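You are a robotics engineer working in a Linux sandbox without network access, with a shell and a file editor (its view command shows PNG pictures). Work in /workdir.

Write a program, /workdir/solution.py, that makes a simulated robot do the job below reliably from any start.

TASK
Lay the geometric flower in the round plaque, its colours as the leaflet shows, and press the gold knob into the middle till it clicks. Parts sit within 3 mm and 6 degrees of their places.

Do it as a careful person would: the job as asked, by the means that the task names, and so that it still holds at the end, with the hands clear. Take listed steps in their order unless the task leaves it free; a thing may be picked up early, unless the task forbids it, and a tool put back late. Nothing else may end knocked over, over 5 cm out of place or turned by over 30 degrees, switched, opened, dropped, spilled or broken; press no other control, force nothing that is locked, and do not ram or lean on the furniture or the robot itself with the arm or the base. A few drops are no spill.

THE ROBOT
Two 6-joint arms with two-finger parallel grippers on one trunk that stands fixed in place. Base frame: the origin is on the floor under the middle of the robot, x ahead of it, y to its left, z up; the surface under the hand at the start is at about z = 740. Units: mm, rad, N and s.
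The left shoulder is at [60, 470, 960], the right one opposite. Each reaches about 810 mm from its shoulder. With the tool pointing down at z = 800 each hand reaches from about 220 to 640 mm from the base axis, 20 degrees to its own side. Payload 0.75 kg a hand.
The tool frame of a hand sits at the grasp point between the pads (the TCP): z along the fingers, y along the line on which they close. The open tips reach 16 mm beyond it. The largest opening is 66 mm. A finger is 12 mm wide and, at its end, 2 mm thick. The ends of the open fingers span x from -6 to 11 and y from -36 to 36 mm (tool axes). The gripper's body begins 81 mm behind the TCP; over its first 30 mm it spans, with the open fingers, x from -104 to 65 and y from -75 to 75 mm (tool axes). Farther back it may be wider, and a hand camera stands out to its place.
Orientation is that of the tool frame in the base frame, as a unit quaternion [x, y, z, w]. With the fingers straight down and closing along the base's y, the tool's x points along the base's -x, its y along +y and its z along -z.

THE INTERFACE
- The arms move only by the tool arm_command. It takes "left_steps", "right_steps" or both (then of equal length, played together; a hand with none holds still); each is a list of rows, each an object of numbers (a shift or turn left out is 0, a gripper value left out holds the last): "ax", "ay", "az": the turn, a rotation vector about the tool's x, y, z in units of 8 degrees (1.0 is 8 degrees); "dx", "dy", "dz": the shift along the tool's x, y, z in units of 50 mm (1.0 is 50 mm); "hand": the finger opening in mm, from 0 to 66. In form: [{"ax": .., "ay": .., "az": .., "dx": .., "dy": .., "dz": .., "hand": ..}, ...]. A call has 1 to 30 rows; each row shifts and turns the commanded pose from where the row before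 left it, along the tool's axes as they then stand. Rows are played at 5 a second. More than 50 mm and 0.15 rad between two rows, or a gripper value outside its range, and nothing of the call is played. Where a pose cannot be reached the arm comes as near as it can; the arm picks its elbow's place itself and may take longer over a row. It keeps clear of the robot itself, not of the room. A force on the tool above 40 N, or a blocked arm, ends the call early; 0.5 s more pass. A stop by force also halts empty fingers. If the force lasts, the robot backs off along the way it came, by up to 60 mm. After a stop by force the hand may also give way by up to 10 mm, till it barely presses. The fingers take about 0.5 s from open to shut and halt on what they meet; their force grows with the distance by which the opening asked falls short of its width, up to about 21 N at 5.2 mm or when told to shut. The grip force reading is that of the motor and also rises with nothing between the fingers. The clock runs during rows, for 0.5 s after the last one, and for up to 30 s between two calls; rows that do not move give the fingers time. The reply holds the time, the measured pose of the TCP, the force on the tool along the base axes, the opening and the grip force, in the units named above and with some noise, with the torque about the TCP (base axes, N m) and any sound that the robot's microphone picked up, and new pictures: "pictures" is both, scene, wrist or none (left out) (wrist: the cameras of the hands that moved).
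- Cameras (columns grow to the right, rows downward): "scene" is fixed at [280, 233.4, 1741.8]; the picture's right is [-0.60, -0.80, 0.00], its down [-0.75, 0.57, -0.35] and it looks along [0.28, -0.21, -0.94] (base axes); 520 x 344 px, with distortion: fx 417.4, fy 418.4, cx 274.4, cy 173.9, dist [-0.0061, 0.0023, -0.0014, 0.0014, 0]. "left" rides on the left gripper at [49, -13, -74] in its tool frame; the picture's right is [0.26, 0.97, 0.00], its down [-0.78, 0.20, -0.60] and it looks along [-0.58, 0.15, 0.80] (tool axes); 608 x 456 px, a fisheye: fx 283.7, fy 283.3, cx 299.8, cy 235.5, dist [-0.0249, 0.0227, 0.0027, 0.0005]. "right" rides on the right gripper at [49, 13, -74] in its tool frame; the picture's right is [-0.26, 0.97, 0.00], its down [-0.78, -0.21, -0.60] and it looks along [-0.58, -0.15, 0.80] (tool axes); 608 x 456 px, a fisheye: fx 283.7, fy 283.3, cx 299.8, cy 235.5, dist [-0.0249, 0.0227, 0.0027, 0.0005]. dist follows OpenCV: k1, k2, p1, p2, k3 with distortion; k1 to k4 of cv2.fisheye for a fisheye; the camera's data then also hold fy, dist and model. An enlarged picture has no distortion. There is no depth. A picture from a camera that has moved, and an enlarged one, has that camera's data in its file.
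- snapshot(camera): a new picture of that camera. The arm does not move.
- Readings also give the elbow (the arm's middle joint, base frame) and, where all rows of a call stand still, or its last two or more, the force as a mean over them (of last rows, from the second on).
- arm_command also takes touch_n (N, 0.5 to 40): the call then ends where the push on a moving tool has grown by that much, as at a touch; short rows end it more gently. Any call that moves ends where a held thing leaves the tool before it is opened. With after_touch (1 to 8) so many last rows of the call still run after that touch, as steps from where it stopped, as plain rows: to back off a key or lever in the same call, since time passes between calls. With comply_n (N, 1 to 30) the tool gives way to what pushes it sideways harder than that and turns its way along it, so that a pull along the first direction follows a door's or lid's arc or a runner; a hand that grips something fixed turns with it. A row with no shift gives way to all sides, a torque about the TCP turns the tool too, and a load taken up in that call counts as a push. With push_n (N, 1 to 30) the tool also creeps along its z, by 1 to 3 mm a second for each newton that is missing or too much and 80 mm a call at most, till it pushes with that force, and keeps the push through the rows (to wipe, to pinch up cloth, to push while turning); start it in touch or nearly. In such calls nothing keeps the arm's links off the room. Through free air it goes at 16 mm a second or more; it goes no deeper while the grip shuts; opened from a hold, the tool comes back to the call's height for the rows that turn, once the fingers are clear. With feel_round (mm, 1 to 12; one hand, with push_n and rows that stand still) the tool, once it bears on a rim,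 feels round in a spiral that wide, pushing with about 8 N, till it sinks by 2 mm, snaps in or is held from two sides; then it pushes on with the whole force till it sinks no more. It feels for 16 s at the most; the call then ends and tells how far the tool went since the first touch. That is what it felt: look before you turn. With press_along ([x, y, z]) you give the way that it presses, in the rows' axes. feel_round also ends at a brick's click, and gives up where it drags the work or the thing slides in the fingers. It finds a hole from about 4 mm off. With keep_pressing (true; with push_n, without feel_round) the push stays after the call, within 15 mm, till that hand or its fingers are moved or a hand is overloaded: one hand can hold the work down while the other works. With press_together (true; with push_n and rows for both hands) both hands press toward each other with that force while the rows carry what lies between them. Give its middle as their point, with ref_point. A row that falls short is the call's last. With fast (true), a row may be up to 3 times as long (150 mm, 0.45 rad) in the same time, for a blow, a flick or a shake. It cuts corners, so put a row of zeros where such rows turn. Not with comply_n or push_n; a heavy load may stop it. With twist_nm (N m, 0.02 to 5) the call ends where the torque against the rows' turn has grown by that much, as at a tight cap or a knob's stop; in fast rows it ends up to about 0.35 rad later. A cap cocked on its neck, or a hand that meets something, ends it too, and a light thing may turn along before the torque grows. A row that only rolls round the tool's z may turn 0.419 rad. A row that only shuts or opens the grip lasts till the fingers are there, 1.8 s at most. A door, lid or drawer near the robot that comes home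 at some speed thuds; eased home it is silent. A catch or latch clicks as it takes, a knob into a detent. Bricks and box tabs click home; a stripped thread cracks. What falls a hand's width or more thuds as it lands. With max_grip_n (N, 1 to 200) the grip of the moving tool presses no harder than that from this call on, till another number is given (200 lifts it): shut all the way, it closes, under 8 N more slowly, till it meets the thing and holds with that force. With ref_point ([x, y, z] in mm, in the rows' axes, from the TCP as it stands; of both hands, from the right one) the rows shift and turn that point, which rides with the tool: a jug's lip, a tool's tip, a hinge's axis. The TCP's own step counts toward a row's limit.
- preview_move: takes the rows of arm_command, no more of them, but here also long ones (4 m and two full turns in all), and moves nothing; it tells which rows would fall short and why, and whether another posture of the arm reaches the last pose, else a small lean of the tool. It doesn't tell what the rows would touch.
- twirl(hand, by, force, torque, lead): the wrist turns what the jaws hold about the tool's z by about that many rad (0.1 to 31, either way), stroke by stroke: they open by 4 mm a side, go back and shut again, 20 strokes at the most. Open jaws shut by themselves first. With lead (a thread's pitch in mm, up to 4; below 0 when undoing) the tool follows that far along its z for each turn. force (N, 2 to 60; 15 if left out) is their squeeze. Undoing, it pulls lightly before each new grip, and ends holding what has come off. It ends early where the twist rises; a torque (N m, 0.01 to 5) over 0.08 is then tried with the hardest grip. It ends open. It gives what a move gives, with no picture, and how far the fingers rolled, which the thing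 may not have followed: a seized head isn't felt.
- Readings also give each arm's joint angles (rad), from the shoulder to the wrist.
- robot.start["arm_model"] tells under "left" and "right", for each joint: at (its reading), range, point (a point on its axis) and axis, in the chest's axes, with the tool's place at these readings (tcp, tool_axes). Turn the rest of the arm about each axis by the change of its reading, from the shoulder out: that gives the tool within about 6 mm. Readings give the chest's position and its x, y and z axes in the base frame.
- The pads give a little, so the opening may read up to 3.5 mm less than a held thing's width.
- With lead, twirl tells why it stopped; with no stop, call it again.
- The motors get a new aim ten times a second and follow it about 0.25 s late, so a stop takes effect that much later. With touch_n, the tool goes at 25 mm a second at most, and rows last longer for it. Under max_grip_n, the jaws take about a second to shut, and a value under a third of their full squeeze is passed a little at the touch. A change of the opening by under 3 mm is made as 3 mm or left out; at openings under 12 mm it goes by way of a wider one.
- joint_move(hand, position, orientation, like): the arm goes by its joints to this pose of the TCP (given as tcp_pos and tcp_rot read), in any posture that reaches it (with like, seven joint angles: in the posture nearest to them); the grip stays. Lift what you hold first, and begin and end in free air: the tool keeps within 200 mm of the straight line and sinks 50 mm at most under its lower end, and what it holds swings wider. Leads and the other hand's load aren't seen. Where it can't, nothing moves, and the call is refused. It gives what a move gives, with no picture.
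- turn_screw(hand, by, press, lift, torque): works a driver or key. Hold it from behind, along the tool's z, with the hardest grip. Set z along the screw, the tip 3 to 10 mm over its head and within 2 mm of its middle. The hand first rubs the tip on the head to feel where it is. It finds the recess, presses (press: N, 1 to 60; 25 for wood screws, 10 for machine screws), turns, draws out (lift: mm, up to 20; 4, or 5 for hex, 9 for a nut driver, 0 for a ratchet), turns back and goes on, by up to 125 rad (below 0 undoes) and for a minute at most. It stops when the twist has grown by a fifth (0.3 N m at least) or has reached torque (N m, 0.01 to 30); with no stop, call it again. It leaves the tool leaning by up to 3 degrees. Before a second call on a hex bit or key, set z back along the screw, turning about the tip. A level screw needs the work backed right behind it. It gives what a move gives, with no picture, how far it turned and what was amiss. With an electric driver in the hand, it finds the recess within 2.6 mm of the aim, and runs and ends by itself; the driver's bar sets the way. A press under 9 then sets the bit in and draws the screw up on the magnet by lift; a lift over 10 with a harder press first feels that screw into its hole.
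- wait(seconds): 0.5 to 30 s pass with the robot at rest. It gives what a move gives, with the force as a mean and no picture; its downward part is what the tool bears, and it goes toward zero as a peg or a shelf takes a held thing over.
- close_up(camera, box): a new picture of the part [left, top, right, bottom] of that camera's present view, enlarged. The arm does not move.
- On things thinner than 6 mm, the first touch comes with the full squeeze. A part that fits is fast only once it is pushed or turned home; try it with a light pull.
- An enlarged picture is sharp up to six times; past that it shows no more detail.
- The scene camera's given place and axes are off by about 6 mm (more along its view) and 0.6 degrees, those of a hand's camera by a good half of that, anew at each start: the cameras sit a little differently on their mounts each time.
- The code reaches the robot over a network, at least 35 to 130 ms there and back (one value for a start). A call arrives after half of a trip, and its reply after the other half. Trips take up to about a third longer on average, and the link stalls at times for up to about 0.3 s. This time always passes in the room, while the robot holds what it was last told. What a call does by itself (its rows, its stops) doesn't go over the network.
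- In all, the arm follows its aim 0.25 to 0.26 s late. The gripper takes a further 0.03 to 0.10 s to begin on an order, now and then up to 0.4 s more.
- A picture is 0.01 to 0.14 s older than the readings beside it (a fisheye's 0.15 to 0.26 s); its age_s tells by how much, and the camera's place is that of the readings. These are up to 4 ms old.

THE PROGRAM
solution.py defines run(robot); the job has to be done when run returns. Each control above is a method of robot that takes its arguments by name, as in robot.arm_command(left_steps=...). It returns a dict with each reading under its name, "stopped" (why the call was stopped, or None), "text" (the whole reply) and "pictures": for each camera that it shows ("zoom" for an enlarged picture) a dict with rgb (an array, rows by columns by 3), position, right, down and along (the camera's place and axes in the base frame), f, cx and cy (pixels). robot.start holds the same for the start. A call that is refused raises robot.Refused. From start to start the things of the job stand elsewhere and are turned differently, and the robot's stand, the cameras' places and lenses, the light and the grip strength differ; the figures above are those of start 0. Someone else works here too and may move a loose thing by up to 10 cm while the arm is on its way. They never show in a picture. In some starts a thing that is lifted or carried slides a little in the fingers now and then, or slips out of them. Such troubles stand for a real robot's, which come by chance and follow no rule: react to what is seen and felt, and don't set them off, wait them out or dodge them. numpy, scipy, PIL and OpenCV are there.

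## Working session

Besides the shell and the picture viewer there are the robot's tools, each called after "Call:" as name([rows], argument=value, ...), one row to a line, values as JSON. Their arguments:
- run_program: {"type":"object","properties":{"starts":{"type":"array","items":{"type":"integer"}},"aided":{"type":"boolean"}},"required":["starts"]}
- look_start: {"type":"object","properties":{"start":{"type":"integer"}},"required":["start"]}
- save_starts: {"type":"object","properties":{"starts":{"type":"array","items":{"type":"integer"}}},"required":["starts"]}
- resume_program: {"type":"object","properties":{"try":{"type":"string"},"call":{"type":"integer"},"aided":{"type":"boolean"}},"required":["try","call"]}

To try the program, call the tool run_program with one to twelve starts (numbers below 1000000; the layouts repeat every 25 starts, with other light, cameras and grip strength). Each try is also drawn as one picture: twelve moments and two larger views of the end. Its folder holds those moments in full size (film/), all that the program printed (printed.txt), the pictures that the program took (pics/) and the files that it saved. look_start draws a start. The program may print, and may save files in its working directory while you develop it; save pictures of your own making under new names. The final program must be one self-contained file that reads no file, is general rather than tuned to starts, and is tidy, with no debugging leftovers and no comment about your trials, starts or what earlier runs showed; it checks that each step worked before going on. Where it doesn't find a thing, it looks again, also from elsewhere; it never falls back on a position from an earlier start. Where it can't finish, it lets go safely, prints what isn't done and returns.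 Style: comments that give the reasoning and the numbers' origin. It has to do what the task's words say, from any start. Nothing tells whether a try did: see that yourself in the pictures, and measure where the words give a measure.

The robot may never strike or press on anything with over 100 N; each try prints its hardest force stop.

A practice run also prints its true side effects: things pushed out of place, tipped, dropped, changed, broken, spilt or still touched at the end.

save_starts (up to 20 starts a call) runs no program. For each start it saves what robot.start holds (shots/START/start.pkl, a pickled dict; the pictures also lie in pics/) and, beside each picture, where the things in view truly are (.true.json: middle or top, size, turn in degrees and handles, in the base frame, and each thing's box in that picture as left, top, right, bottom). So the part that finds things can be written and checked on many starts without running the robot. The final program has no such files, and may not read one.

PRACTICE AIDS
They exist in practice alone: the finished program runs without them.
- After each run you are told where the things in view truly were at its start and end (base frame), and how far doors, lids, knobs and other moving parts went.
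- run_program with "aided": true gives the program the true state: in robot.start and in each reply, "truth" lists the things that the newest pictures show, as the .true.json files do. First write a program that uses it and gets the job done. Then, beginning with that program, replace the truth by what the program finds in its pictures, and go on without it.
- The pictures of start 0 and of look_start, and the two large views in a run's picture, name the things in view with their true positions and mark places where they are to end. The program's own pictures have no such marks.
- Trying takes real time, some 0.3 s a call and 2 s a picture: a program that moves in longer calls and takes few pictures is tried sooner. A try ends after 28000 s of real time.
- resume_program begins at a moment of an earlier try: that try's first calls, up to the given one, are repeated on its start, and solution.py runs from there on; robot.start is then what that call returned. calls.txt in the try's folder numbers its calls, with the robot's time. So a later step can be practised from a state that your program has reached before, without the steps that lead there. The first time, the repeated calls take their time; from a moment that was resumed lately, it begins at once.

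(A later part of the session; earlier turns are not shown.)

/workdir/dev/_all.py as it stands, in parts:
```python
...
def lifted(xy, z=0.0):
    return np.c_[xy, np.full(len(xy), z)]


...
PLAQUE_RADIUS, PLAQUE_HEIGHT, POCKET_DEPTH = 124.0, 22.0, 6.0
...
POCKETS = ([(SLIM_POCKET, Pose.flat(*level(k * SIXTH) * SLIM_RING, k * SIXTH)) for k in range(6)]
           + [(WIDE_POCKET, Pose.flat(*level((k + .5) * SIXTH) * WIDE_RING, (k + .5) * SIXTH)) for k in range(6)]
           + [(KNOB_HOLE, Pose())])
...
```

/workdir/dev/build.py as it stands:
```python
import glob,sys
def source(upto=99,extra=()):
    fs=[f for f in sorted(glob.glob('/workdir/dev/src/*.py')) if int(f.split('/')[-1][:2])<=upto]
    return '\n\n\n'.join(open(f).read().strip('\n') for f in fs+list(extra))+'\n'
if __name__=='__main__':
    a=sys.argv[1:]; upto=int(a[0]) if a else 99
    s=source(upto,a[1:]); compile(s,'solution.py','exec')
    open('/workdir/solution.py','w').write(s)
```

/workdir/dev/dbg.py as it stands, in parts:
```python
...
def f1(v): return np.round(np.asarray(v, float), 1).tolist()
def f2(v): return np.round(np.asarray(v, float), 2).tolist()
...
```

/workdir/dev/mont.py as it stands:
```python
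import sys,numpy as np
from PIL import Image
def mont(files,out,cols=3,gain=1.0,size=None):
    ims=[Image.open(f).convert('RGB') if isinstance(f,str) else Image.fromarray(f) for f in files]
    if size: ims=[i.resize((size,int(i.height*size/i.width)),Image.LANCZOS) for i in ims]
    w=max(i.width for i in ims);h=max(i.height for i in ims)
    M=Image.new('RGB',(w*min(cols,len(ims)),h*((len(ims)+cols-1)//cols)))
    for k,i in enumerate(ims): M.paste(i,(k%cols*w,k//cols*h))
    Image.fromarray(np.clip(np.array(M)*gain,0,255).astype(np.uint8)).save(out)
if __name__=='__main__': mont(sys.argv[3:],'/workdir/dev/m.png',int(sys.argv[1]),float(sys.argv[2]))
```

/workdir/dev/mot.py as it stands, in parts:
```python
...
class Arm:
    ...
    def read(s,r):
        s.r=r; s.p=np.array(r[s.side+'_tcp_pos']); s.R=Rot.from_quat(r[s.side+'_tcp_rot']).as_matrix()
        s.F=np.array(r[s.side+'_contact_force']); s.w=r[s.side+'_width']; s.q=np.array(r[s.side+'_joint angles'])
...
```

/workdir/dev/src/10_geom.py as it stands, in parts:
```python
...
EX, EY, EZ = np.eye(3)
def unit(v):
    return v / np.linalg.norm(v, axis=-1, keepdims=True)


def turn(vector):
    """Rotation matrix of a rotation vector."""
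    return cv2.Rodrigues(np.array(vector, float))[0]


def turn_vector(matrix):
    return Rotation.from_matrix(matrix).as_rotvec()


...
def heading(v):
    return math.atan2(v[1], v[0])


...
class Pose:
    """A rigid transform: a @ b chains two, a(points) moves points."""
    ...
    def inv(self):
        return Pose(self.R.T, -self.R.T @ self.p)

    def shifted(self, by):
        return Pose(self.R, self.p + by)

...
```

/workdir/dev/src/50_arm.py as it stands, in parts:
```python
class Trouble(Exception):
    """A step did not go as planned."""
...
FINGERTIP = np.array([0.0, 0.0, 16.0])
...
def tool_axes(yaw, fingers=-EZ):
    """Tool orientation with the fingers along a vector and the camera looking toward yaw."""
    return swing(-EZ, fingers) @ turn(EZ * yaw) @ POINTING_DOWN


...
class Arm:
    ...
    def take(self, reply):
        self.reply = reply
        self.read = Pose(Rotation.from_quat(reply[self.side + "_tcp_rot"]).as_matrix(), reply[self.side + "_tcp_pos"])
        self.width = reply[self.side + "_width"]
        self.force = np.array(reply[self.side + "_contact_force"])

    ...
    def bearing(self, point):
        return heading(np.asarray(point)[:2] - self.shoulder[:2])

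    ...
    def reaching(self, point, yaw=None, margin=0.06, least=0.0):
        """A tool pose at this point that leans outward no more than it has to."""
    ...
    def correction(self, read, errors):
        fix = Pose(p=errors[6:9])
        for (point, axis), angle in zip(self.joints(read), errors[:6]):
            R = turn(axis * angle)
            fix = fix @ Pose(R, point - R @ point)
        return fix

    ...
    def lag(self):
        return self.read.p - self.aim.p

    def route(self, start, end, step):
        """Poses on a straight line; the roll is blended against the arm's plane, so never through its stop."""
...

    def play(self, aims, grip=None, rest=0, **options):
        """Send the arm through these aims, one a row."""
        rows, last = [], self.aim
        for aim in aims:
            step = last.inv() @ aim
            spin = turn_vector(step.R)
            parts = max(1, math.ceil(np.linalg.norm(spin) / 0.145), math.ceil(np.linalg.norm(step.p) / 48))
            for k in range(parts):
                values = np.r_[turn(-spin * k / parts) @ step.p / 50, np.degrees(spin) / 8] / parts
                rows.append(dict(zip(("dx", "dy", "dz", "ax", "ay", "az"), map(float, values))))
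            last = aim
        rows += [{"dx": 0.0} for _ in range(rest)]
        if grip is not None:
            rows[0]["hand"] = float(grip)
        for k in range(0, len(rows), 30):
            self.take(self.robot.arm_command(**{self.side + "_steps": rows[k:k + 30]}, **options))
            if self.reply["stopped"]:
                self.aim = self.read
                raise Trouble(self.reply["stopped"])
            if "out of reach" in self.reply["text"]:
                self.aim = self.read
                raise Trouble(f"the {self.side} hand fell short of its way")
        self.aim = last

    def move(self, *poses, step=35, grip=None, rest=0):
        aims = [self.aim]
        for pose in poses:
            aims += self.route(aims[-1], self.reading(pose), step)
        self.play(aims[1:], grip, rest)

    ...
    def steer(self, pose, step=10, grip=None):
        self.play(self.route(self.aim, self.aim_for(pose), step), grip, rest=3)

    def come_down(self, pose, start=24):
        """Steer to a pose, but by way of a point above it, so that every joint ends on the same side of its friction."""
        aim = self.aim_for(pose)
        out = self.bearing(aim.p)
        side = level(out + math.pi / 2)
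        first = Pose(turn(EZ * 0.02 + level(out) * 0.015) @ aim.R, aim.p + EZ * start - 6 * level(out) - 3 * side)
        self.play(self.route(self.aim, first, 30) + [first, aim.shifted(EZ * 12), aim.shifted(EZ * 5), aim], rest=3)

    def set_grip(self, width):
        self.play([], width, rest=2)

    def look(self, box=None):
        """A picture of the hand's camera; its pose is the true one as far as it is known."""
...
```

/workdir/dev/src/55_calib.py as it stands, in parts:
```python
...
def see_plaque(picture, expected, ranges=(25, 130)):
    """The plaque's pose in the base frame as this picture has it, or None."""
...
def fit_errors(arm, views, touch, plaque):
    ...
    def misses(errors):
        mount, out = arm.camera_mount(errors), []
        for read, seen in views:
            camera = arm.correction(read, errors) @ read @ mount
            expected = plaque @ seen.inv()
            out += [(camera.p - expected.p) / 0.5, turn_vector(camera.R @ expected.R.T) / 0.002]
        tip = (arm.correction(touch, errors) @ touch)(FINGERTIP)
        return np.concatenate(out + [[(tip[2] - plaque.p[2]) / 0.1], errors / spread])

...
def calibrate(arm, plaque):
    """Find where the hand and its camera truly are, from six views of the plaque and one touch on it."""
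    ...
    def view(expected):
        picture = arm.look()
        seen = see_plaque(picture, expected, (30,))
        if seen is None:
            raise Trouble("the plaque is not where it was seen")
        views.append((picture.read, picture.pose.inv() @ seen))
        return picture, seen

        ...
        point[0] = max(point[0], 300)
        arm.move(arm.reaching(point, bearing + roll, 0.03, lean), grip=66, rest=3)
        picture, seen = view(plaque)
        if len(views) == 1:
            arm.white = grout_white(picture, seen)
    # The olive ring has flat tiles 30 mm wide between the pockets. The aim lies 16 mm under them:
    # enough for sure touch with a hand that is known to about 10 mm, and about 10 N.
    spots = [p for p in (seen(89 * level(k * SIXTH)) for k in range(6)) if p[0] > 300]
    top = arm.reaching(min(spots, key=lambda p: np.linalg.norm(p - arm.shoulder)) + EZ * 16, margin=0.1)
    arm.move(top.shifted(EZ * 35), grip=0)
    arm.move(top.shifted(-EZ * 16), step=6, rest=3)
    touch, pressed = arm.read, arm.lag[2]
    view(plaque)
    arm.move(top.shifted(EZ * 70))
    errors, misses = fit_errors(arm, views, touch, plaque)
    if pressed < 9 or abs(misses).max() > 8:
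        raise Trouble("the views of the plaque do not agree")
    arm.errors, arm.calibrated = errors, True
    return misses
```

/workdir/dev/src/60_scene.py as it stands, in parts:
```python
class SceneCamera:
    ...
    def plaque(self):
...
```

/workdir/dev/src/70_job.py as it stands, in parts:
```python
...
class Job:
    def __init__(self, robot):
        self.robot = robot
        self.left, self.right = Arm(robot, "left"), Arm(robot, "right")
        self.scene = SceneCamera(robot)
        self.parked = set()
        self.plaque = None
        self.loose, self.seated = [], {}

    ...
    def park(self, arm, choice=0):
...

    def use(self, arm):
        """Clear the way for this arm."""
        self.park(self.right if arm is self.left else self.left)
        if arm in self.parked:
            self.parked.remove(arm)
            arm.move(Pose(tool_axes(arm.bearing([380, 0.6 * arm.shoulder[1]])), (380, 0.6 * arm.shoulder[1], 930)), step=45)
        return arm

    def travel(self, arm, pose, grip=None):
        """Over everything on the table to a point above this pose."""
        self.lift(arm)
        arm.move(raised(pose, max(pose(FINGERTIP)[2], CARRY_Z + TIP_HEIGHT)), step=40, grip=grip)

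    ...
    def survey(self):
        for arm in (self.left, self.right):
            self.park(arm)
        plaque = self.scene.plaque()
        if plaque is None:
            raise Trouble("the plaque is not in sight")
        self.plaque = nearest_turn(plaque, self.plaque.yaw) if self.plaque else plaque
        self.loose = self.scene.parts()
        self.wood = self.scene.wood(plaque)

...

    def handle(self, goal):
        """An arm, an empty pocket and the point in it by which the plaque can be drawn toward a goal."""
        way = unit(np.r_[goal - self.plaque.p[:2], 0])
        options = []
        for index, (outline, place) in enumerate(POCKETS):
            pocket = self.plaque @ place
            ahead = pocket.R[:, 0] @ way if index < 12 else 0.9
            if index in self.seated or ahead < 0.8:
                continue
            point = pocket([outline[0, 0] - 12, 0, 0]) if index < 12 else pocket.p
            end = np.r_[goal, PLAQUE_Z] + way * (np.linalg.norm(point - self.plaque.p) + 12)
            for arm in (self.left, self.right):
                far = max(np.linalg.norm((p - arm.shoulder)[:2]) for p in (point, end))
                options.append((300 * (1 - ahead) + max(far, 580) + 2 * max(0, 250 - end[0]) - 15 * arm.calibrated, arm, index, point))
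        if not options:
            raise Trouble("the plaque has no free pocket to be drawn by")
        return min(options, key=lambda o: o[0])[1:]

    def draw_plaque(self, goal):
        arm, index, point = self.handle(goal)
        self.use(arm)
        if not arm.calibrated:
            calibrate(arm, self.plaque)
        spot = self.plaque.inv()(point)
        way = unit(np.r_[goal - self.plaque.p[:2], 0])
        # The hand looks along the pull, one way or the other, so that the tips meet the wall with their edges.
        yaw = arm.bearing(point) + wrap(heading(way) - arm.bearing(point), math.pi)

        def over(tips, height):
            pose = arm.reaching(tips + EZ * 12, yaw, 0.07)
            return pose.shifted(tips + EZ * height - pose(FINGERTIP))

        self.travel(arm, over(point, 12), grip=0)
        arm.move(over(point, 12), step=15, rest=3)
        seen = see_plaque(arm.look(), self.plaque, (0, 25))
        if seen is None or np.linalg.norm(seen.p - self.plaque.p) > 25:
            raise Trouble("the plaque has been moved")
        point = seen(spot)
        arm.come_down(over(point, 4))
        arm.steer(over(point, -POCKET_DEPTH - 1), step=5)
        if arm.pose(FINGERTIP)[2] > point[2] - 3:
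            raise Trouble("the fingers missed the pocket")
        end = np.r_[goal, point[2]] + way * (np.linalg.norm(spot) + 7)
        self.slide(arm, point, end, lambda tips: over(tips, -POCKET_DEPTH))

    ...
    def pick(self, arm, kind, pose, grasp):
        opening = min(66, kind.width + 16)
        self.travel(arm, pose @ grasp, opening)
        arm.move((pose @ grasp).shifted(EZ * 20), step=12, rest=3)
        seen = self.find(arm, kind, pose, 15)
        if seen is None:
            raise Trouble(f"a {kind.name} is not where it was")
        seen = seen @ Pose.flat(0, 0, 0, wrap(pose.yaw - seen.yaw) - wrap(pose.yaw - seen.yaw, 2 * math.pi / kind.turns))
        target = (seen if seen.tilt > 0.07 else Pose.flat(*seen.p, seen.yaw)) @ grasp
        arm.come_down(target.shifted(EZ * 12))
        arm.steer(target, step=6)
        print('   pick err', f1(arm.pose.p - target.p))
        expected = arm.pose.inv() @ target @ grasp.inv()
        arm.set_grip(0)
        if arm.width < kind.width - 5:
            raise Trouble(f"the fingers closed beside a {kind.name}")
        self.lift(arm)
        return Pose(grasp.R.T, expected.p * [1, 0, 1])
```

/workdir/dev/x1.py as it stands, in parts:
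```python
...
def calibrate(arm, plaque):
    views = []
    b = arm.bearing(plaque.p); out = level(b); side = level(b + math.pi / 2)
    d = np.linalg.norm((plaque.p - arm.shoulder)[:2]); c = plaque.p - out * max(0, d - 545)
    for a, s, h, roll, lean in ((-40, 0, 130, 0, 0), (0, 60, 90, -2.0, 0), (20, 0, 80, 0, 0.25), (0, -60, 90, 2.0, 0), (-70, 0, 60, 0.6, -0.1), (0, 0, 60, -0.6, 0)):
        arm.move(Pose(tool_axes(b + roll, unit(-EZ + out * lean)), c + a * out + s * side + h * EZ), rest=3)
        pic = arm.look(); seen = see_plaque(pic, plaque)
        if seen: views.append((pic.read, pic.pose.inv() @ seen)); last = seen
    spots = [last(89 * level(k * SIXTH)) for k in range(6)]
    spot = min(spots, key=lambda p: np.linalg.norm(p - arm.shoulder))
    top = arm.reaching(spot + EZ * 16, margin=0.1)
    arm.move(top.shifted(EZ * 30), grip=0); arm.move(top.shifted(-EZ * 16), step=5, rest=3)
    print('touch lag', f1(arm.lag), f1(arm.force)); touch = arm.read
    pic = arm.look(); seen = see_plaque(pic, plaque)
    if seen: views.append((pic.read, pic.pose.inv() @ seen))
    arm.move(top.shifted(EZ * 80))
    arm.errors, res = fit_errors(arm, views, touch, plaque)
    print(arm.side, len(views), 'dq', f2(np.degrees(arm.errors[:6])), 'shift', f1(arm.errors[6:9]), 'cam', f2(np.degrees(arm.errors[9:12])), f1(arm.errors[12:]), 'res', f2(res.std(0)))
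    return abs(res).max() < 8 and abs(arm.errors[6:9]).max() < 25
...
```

Call:
run_program(starts=[13], aided=true)

```text
start 13: the program crashed; ended at 44 s after 28 calls; force stops 0; side effects: none; picture: runs/011_start13/film.png
truly, at the start (base frame, mm): round plaque middle [516.0, -12.0, 751.0], turned -94.0 degrees; yellow petal middle [399.0, 354.0, 748.0], turned -169.0 degrees; teal petal middle [478.0, 255.0, 754.0], turned -5.0 degrees; yellow petal middle [572.0, 171.0, 754.0], turned 146.0 degrees; teal petal middle [478.0, 191.0, 754.0], turned 3.0 degrees; yellow petal middle [633.0, 290.0, 754.0], turned -95.0 degrees; teal petal middle [564.0, 255.0, 754.0], turned 4.0 degrees; blue petal middle [503.0, -201.0, 754.0], turned 7.0 degrees; green petal middle [503.0, -265.0, 754.0], turned 175.0 degrees; blue petal middle [479.0, -330.0, 754.0], turned 84.0 degrees; green petal middle [664.0, -346.0, 754.0], turned 123.0 degrees; blue petal middle [580.0, -300.0, 754.0], turned 94.0 degrees; green petal middle [623.0, -219.0, 754.0], turned 71.0 degrees; gold knob middle [651.0, 169.0, 756.0], turned 65.0 degrees; wide petal board middle [548.0, -265.0, 743.0], turned -90.0 degrees; slim petal board middle [548.0, 255.0, 743.0], turned -90.0 degrees
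truly, at the end (base frame, mm): round plaque middle [516.0, -12.0, 751.0], turned -94.0 degrees; yellow petal middle [399.0, 354.0, 748.0], turned -169.0 degrees; teal petal middle [478.0, 255.0, 754.0], turned -5.0 degrees; yellow petal middle [572.0, 171.0, 754.0], turned 146.0 degrees; teal petal middle [478.0, 191.0, 754.0], turned 3.0 degrees; yellow petal middle [633.0, 290.0, 754.0], turned -95.0 degrees; teal petal middle [564.0, 255.0, 754.0], turned 4.0 degrees; blue petal middle [503.0, -201.0, 754.0], turned 7.0 degrees; green petal middle [503.0, -265.0, 754.0], turned 175.0 degrees; blue petal middle [479.0, -330.0, 754.0], turned 84.0 degrees; green petal middle [664.0, -346.0, 754.0], turned 123.0 degrees; blue petal middle [580.0, -300.0, 754.0], turned 94.0 degrees; green petal middle [623.0, -219.0, 754.0], turned 71.0 degrees; gold knob middle [651.0, 169.0, 756.0], turned 65.0 degrees; wide petal board middle [548.0, -265.0, 743.0], turned -90.0 degrees; slim petal board middle [548.0, 255.0, 743.0], turned -90.0 degrees
plaque [511.9, -9.2, 762.0] goal [362. -15.] 13
Traceback (most recent call last):
  File "solution.py", line 1097, in run
    job.draw_plaque(goal); job.survey(); print('plaque', f1(job.plaque.p), math.degrees(job.plaque.yaw), robot.t)
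    ~~~~~~~~~~~~~~~^^^^^^
  File "solution.py", line 958, in draw_plaque
    raise Trouble("the plaque has been moved")
<run_path>.Trouble: the plaque has been moved
```

```bash
cd /workdir/dev; ls ../runs/011_start13/pics | tail -6; python3 mont.py 2 1.4 $(ls ../runs/011_start13/pics/*.png | tail -2)
```

```text
025_right.json
025_right.png
029_right.json
029_right.png
034_right.json
034_right.png
```

View /workdir/dev/m.png

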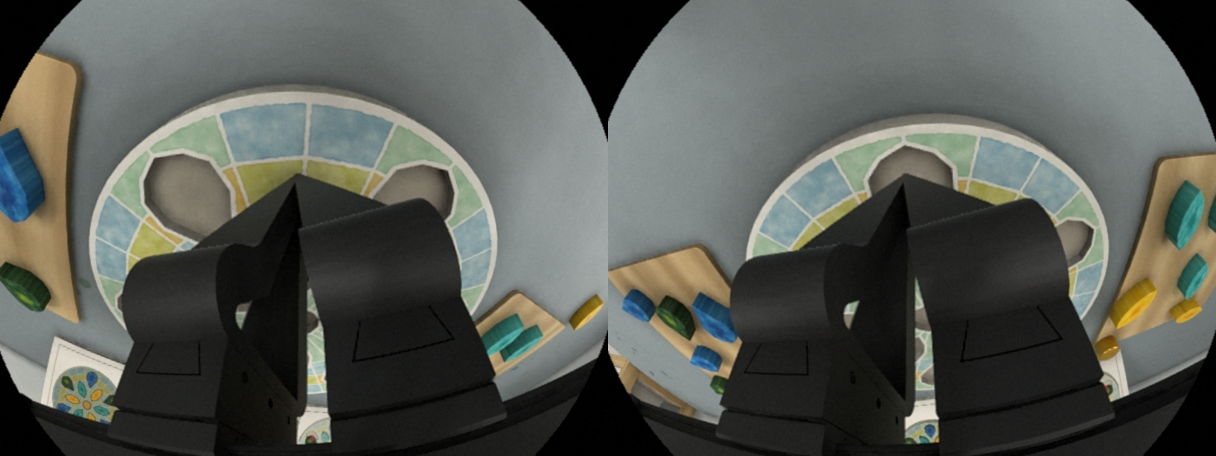

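```bash
cd /workdir/dev; python3 - <<'E'
s=open('src/55_calib.py').read()
s=s.replace("        tip = (arm.correction(touch, errors) @ touch)(FINGERTIP)\n        return np.concatenate(out + [[(tip[2] - plaque.p[2]) / 0.1], errors / spread])",
"        tips = (mount @ touch).inv()(FINGERTIP)\n        return np.concatenate(out + [[tips[2] / 0.1], errors / spread])")
s=s.replace('''    arm.move(top.shifted(EZ * 35), grip=0)
    arm.move(top.shifted(-EZ * 16), step=6, rest=3)
    touch, pressed = arm.read, arm.lag[2]
    view(plaque)
    arm.move(top.shifted(EZ * 70))
''','''    arm.move(top.shifted(EZ * 35), grip=20)
    arm.move(top.shifted(-EZ * 16), step=6, rest=3)
    pressed = arm.lag[2]
    view(plaque)
    touch = views.pop()[1]
    arm.move(top.shifted(EZ * 70), grip=66)
''')
s=s.replace('''    top = arm.reaching(min(spots, key=lambda p: np.linalg.norm(p - arm.shoulder)) + EZ * 16, margin=0.1)
''','''    spot = min(spots, key=lambda p: np.linalg.norm(p - arm.shoulder))
    top = arm.reaching(spot + EZ * 16, heading(seen.p - spot), 0.1)
    top = top.shifted(spot - top(FINGERTIP))
''')
s=s.replace("    return misses\n","    print(arm.side, 'dq', f2(np.degrees(errors[:6])), 'shift', f1(errors[6:9]), 'cam', f2(np.degrees(errors[9:12])), f1(errors[12:]), 'res', f1(abs(misses).max(0)), 'pressed', f1(pressed), f1(arm.white))\n")
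open('src/55_calib.py','w').write(s)
s=open('src/70_job.py').read()
s=s.replace('''        self.travel(arm, over(point, 12), grip=0)
        arm.move(over(point, 12), step=15, rest=3)
''','''        self.travel(arm, over(point, 20), grip=66)
        arm.move(over(point, 20), step=15, rest=3)
''').replace('''        arm.come_down(over(point, 4))
''','''        arm.set_grip(0)
        arm.come_down(over(point, 4))
''')
open('src/70_job.py','w').write(s)
E
python3 build.py 70 dbg.py x3.py
```

```text
(no output)
```

Call:
run_program(starts=[13], aided=true)

```text
start 13: the program crashed; ended at 55 s after 36 calls; force stops 0; side effects: none; picture: runs/012_start13/film.png
truly, at the start (base frame, mm): round plaque middle [516.0, -12.0, 751.0], turned -94.0 degrees; yellow petal middle [399.0, 354.0, 748.0], turned -169.0 degrees; teal petal middle [478.0, 255.0, 754.0], turned -5.0 degrees; yellow petal middle [572.0, 171.0, 754.0], turned 146.0 degrees; teal petal middle [478.0, 191.0, 754.0], turned 3.0 degrees; yellow petal middle [633.0, 290.0, 754.0], turned -95.0 degrees; teal petal middle [564.0, 255.0, 754.0], turned 4.0 degrees; blue petal middle [503.0, -201.0, 754.0], turned 7.0 degrees; green petal middle [503.0, -265.0, 754.0], turned 175.0 degrees; blue petal middle [479.0, -330.0, 754.0], turned 84.0 degrees; green petal middle [664.0, -346.0, 754.0], turned 123.0 degrees; blue petal middle [580.0, -300.0, 754.0], turned 94.0 degrees; green petal middle [623.0, -219.0, 754.0], turned 71.0 degrees; gold knob middle [651.0, 169.0, 756.0], turned 65.0 degrees; wide petal board middle [548.0, -265.0, 743.0], turned -90.0 degrees; slim petal board middle [548.0, 255.0, 743.0], turned -90.0 degrees
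truly, at the end (base frame, mm): round plaque middle [464.0, -15.0, 751.0], turned -91.0 degrees; yellow petal middle [399.0, 354.0, 748.0], turned -169.0 degrees; teal petal middle [478.0, 255.0, 754.0], turned -5.0 degrees; yellow petal middle [572.0, 171.0, 754.0], turned 146.0 degrees; teal petal middle [478.0, 191.0, 754.0], turned 3.0 degrees; yellow petal middle [633.0, 290.0, 754.0], turned -95.0 degrees; teal petal middle [564.0, 255.0, 754.0], turned 4.0 degrees; blue petal middle [503.0, -201.0, 754.0], turned 7.0 degrees; green petal middle [503.0, -265.0, 754.0], turned 175.0 degrees; blue petal middle [479.0, -330.0, 754.0], turned 84.0 degrees; green petal middle [664.0, -346.0, 754.0], turned 123.0 degrees; blue petal middle [580.0, -300.0, 754.0], turned 94.0 degrees; green petal middle [623.0, -219.0, 754.0], turned 71.0 degrees; gold knob middle [651.0, 169.0, 756.0], turned 65.0 degrees; wide petal board middle [548.0, -265.0, 743.0], turned -90.0 degrees; slim petal board middle [548.0, 255.0, 743.0], turned -90.0 degrees
plaque [511.9, -9.2, 762.0] goal [362. -15.] 13
right dq [-0.5, -0.68, 0.7, 0.86, -1.0, 2.82] shift [-5.8, 4.4, -3.9] cam [-0.03, 0.18, 0.0] [0.3, -0.8, -5.9] res [0.9, 1.1, 1.0, 0.5, 0.8, 0.4] pressed 21.7 [137.3, 142.6, 133.0]
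   slide [408.8, -1.3, 756.0] [1.5, -1.5, 3.5] [-3.8, -4.8, 1.5]
   slide [404.2, -8.7, 756.3] [21.4, -6.3, 3.4] [13.9, 11.1, 1.9]
   slide [395.9, -15.9, 756.7] [38.5, -17.3, 3.9] [15.3, 8.2, 1.7]
   slide [384.7, -15.6, 756.9] [53.6, -26.9, 4.5] [17.1, 2.8, 3.2]
   slide [367.7, -10.4, 758.1] [62.6, -30.2, 6.3] [13.8, -0.6, 4.1]
   STOPPED 36 arm_command stopped in row 5 (right hand): the arm was blocked (hand on something outside); the commanded pose is now the measured one
   TEXT 36 ['stops so far: 1']
Traceback (most recent call last):
  File "solution.py", line 1101, in run
    job.draw_plaque(goal); job.survey(); print('plaque', f1(job.plaque.p), math.degrees(job.plaque.yaw), robot.t)
    ~~~~~~~~~~~~~~~^^^^^^
  File "solution.py", line 969, in draw_plaque
    self.slide(arm, point, end, lambda tips: over(tips, -POCKET_DEPTH))
    ~~~~~~~~~~^^^^^^^^^^^^^^^^^^^^^^^^^^^^^^^^^^^^^^^^^^^^^^^^^^^^^^^^^
  File "solution.py", line 984, in slide
    arm.play(arm.route(arm.aim, aim, 10), rest=2)
    ~~~~~~~~^^^^^^^^^^^^^^^^^^^^^^^^^^^^^^^^^^^^^
  File "solution.py", line 628, in play
    raise Trouble(self.reply["stopped"])
<run_path>.Trouble: stopped in row 5 (right hand): the arm was blocked (hand on something outside); the commanded pose is now the measured one
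```

```bash
cd /workdir/dev; python3 - <<'E'
s=open('src/50_arm.py').read()
i=s.index("    def play(self, aims"); j=s.index("    def move(self")
s=s[:i]+'''    def rows(self, aims):
        """Rows of arm_command that lead through these aims, one a row unless a step is too long."""
        rows, last = [], self.aim
        for aim in aims:
            step = last.inv() @ aim
            spin = turn_vector(step.R)
            parts = max(1, math.ceil(np.linalg.norm(spin) / 0.145), math.ceil(np.linalg.norm(step.p) / 48))
            for k in range(parts):
                values = np.r_[turn(-spin * k / parts) @ step.p / 50, np.degrees(spin) / 8] / parts
                rows.append(dict(zip(("dx", "dy", "dz", "ax", "ay", "az"), map(float, values))))
            last = aim
        return rows

    def play(self, aims, grip=None, rest=0):
        play({self: aims}, grip, rest)

'''+s[j:]
s+='''

def play(moves, grip=None, rest=0):
    """Send one arm or both through their aims; rest rows of standing still let them catch up."""
    rows = {arm: arm.rows(aims) for arm, aims in moves.items()}
    count = max(map(len, rows.values())) + rest
    for arm_rows in rows.values():
        arm_rows += [{"dx": 0.0} for _ in range(count - len(arm_rows))]
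        if grip is not None:
            arm_rows[0]["hand"] = float(grip)
    robot = next(iter(moves)).robot
    for k in range(0, count, 30):
        reply = robot.arm_command(**{arm.side + "_steps": rows[arm][k:k + 30] for arm in moves})
        for arm in moves:
            arm.take(reply)
        if reply["stopped"] or "out of reach" in reply["text"]:
            for arm in moves:
                arm.aim = arm.read
            raise Trouble(reply["stopped"] or "a hand fell short of its way")
    for arm, aims in moves.items():
        arm.aim = aims[-1] if aims else arm.aim
'''
open('src/50_arm.py','w').write(s)

s=open('src/70_job.py').read()
i=s.index("    def handle(self, goal)"); j=s.index("    # Parts")
s=s[:i]+'''    def tips_at(self, arm, tips, travel):
        """A pose with the fingertips at a point, from which they can also be moved by travel.

        The hand's narrow camera side faces the other hand.
        """
        far = max((tips, tips + travel), key=lambda p: np.linalg.norm(p - arm.shoulder))
        pose = arm.reaching(far + EZ * 16, np.sign(arm.shoulder[1]) * math.pi / 2, 0.08)
        return pose.shifted(tips - pose(FINGERTIP))

    def draw_plaque(self, goal):
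        """Draw the plaque to a goal with the closed fingertips of each hand in an outer pocket."""
        travel = np.r_[goal - self.plaque.p[:2], 0]
        free = [k for k in range(6, 12) if k not in self.seated]
        spots = {k: POCKETS[k][1]([8, 0, 0]) for k in free}
        pairs = [(a, b) for a in free for b in free if (self.plaque(spots[a]) - self.plaque(spots[b]))[1] > 150]
        if not pairs:
            raise Trouble("the plaque has no free pockets to be drawn by")
        pair = min(pairs, key=lambda pair: sum(np.linalg.norm(self.plaque(spots[k]) - arm.shoulder) for k, arm in zip(pair, self.arms)))
        for arm in self.arms:
            if not arm.calibrated:
                calibrate(self.use(arm), self.plaque)
        for k, arm in zip(pair, self.arms):
            self.unpark(arm)
            self.travel(arm, self.tips_at(arm, self.plaque(spots[k]) + EZ * 50, travel), grip=66)
        for k, arm in zip(pair, self.arms):
            arm.move(self.tips_at(arm, self.plaque(spots[k]) + EZ * 25, travel), step=15, rest=3)
            seen = see_plaque(arm.look(), self.plaque, (0, 25))
            if seen is None or np.linalg.norm(seen.p - self.plaque.p) > 20:
                raise Trouble("the plaque has been moved")
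            rim = self.tips_at(arm, seen(spots[k]), travel)
            arm.set_grip(0)
            arm.come_down(rim.shifted(EZ * 4))
            arm.steer(rim.shifted(-EZ * (POCKET_DEPTH + 1)), step=5)
            if arm.pose.p[2] > rim.p[2] - 3:
                raise Trouble("the fingers missed the plaque's pocket")
        self.slide(travel + 8 * unit(travel))

    def slide(self, travel):
        """Move both hands by the same way against the plaque's friction, about 15 N.

        One arm alone is too soft across its plane for that; two brace each other. They still trail,
        so each stroke adds what is missing. The load is taken off before the fingers are lifted.
        """
        def middle():
            return (self.left.pose(FINGERTIP) + self.right.pose(FINGERTIP)) / 2 * [1, 1, 0]

        start, way, length = middle(), unit(travel), np.linalg.norm(travel)
        for _ in range(int(length / 20) + 5):
            done = (middle() - start) @ way
            print('   slide', f1(middle()), [(f1(a.pose(FINGERTIP)[2]), f1(a.lag), f1(a.force)) for a in self.arms])
            if done > length - 3 or max(np.linalg.norm(arm.lag) for arm in self.arms) > 55:
                break
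            stroke = start + way * min(length, done + 30) - middle()
            play({arm: [arm.aim.shifted(stroke * k / 3) for k in (1, 2, 3)] for arm in self.arms}, rest=2)
        play({arm: arm.route(arm.aim, arm.read.shifted(-3 * way), 15) for arm in self.arms}, rest=2)
        play({arm: [arm.aim.shifted(EZ * z) for z in (15, 30, 45, 60)] for arm in self.arms})

'''+s[j:]
s=s.replace('''        self.left, self.right = Arm(robot, "left"), Arm(robot, "right")
''','''        self.arms = self.left, self.right = Arm(robot, "left"), Arm(robot, "right")
''')
s=s.replace('''    def use(self, arm):
        """Clear the way for this arm."""
        self.park(self.right if arm is self.left else self.left)
        if arm in self.parked:
            self.parked.remove(arm)
            arm.move(Pose(tool_axes(arm.bearing([380, 0.6 * arm.shoulder[1]])), (380, 0.6 * arm.shoulder[1], 930)), step=45)
        return arm
''','''    def unpark(self, arm):
        if arm in self.parked:
            self.parked.remove(arm)
            point = np.array([380, 0.6 * arm.shoulder[1], 940])
            arm.move(Pose(tool_axes(arm.bearing(point)), point), step=45)

    def use(self, arm):
        """Clear the way for this arm."""
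        self.park(self.right if arm is self.left else self.left)
        self.unpark(arm)
        return arm
''').replace("for arm in (self.left, self.right):\n            self.park(arm)","for arm in self.arms:\n            self.park(arm)")
open('src/70_job.py','w').write(s)
E
python3 build.py 70 dbg.py x3.py
```

```text
(no output)
```

Call:
run_program(starts=[13], aided=true)

```text
start 13: the program ran to its end; ended at 722 s after 713 calls; force stops 0; side effects: none; picture: runs/013_start13/film.png
truly, at the start (base frame, mm): round plaque middle [516.0, -12.0, 751.0], turned -94.0 degrees; yellow petal middle [399.0, 354.0, 748.0], turned -169.0 degrees; teal petal middle [478.0, 255.0, 754.0], turned -5.0 degrees; yellow petal middle [572.0, 171.0, 754.0], turned 146.0 degrees; teal petal middle [478.0, 191.0, 754.0], turned 3.0 degrees; yellow petal middle [633.0, 290.0, 754.0], turned -95.0 degrees; teal petal middle [564.0, 255.0, 754.0], turned 4.0 degrees; blue petal middle [503.0, -201.0, 754.0], turned 7.0 degrees; green petal middle [503.0, -265.0, 754.0], turned 175.0 degrees; blue petal middle [479.0, -330.0, 754.0], turned 84.0 degrees; green petal middle [664.0, -346.0, 754.0], turned 123.0 degrees; blue petal middle [580.0, -300.0, 754.0], turned 94.0 degrees; green petal middle [623.0, -219.0, 754.0], turned 71.0 degrees; gold knob middle [651.0, 169.0, 756.0], turned 65.0 degrees; wide petal board middle [548.0, -265.0, 743.0], turned -90.0 degrees; slim petal board middle [548.0, 255.0, 743.0], turned -90.0 degrees
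truly, at the end (base frame, mm): round plaque middle [354.0, -11.0, 751.0], turned -92.0 degrees; yellow petal middle [399.0, 354.0, 748.0], turned -169.0 degrees; teal petal middle [479.0, 253.0, 754.0], turned -5.0 degrees; yellow petal middle [572.0, 171.0, 754.0], turned 146.0 degrees; teal petal middle [478.0, 191.0, 754.0], turned 3.0 degrees; yellow petal middle [633.0, 290.0, 754.0], turned -95.0 degrees; teal petal middle [564.0, 255.0, 754.0], turned 4.0 degrees; blue petal middle [503.0, -201.0, 754.0], turned 7.0 degrees; green petal middle [503.0, -265.0, 754.0], turned 175.0 degrees; blue petal middle [482.0, -323.0, 754.0], turned 83.0 degrees; green petal middle [664.0, -346.0, 754.0], turned 123.0 degrees; blue petal middle [580.0, -300.0, 754.0], turned 94.0 degrees; green petal middle [623.0, -219.0, 754.0], turned 71.0 degrees; gold knob middle [651.0, 169.0, 756.0], turned 65.0 degrees; wide petal board middle [548.0, -265.0, 743.0], turned -90.0 degrees
0.1] seen [-0.71, -1.44, -0.83][-0.5, -0.7, -0.6] 0.88 F [-3.0, -8.4, 15.1] moved [0.1, 0.3, -0.3] t 14
blue 8 flat [0.7, 0.7] servo  [-2.4, -1.0, 8.6][-0.2, 0.2, -0.1] [1.4, 3.8, -3.2][0.8, -1.1, 0.3] [-0.2, -1.2, 0.6][-0.3, 1.1, -0.1] [-0.3, 0.4, -0.9][0.2, -0.0, 0.3]
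   -> BAD [-1.21, -1.72, -1.02][-0.4, 0.3, 0.0] seen [-0.87, -1.77, -1.04][-0.4, -0.1, -0.5] 0.87 F [-1.4, -5.1, 15.6] moved [0.0, 0.1, 0.1] t 12
blue 8 tilt (0, 0) servo  [-0.5, -0.8, 8.6][-0.2, 0.4, -0.0] [0.8, 2.5, -2.1][0.6, -1.0, 0.4] [-0.5, 1.1, -1.3][0.1, -0.3, -0.1] [0.2, -0.5, 0.7][0.1, -0.8, 0.3]
      mid [0.61, -2.98, 0.83][-0.6, -5.1, -0.1] [-2.7, -4.5, 3.5]
   -> BAD [-4.99, -3.93, -1.53][-0.9, 0.3, -0.4] seen [-4.46, -3.76, -1.02][-0.9, 0.2, -1.5] 0.89 F [0.0, -2.5, 14.5] moved [0.2, 0.2, -0.1] t 14
blue 8 tilt [-0.8, 0.6] servo  [-0.8, -0.6, 8.4][-0.3, 0.6, 0.1] [0.7, 3.0, -0.7][0.5, -0.8, 0.3] [-0.4, 0.7, -1.6][0.3, 0.0, -0.2] [-0.4, 0.4, -0.7][0.3, -0.3, 0.2]
      mid [0.65, -1.17, 0.38][0.1, -5.3, -0.0] [-4.1, -7.4, 3.7]
   -> BAD [-2.34, -4.85, -1.77][-0.7, 0.2, 0.2] seen [-1.59, -4.69, -1.13][-0.6, -0.2, -0.5] 0.89 F [-1.4, -4.3, 13.0] moved [0.3, 0.3, -0.0] t 14
blue 10 flat (0, 0) servo  [-3.4, 1.3, 10.3][0.6, 0.0, 0.1] [3.0, -3.9, -3.0][-0.7, -0.8, -0.4] [-0.4, 2.1, 2.5][-0.1, 1.2, 0.2] [-0.3, -1.9, -2.7][-0.4, -0.9, 0.2]
   -> OK  [-0.67, 1.11, -5.88][0.1, -0.4, 0.1] seen [-0.12, 0.5, -6.74][-0.2, 0.1, 0.7] 0.85 F [-2.6, -4.9, 7.3] moved [0.2, 0.1, 0.1] t 20
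blue 10 flat [0.0, -1.0] servo  [-1.6, 3.6, 10.8][0.2, 0.8, -0.2] [1.4, -2.5, -2.9][-0.2, -1.0, 0.2] [-0.1, -0.1, 0.4][0.1, -0.2, -0.0]
   -> OK  [-0.25, 0.88, -6.04][0.4, -0.2, -0.2] seen [-0.17, 0.7, -5.96][0.2, 0.5, 0.1] 0.9 F [-2.1, -3.6, 7.4] moved [0.0, 0.1, -0.1] t 10
blue 10 tilt (0, 0) servo  [-1.1, 3.7, 10.3][0.7, -0.9, 0.3] [2.5, -3.5, -3.2][-0.7, -0.5, -0.2] [-1.3, 0.2, 0.8][0.1, 1.4, 0.4] [0.5, 1.0, -0.3][0.5, -1.3, 0.1]
      mid [-0.31, 0.79, -2.26][-0.0, -5.4, 0.2] [-3.8, -3.5, 0.3]
   -> OK  [-1.26, 1.22, -6.03][-0.4, -0.3, 0.5] seen [-0.39, 0.74, -6.81][-0.7, -0.6, 0.6] 0.84 F [-2.9, -5.1, 14.0] moved [0.0, 0.1, -0.2] t 14
blue 10 tilt [-0.2, 1.0] servo  [-1.9, 2.9, 10.6][0.8, 0.3, -0.2] [1.9, -2.9, -2.0][-0.5, 0.6, 0.2] [-0.8, -0.3, 0.1][0.1, -1.2, 0.4] [1.6, -0.0, -1.0][0.2, 0.4, -0.3]
      mid [0.19, 1.88, -1.64][-0.2, -5.5, 0.0] [-1.5, -2.9, 3.1]
   -> OK  [-0.95, 1.23, -6.11][-0.1, -0.7, 0.4] seen [-0.36, 0.47, -6.8][-0.4, -0.1, 0.5] 0.84 F [-4.4, -6.3, 14.1] moved [0.3, 0.1, -0.3] t 14
```

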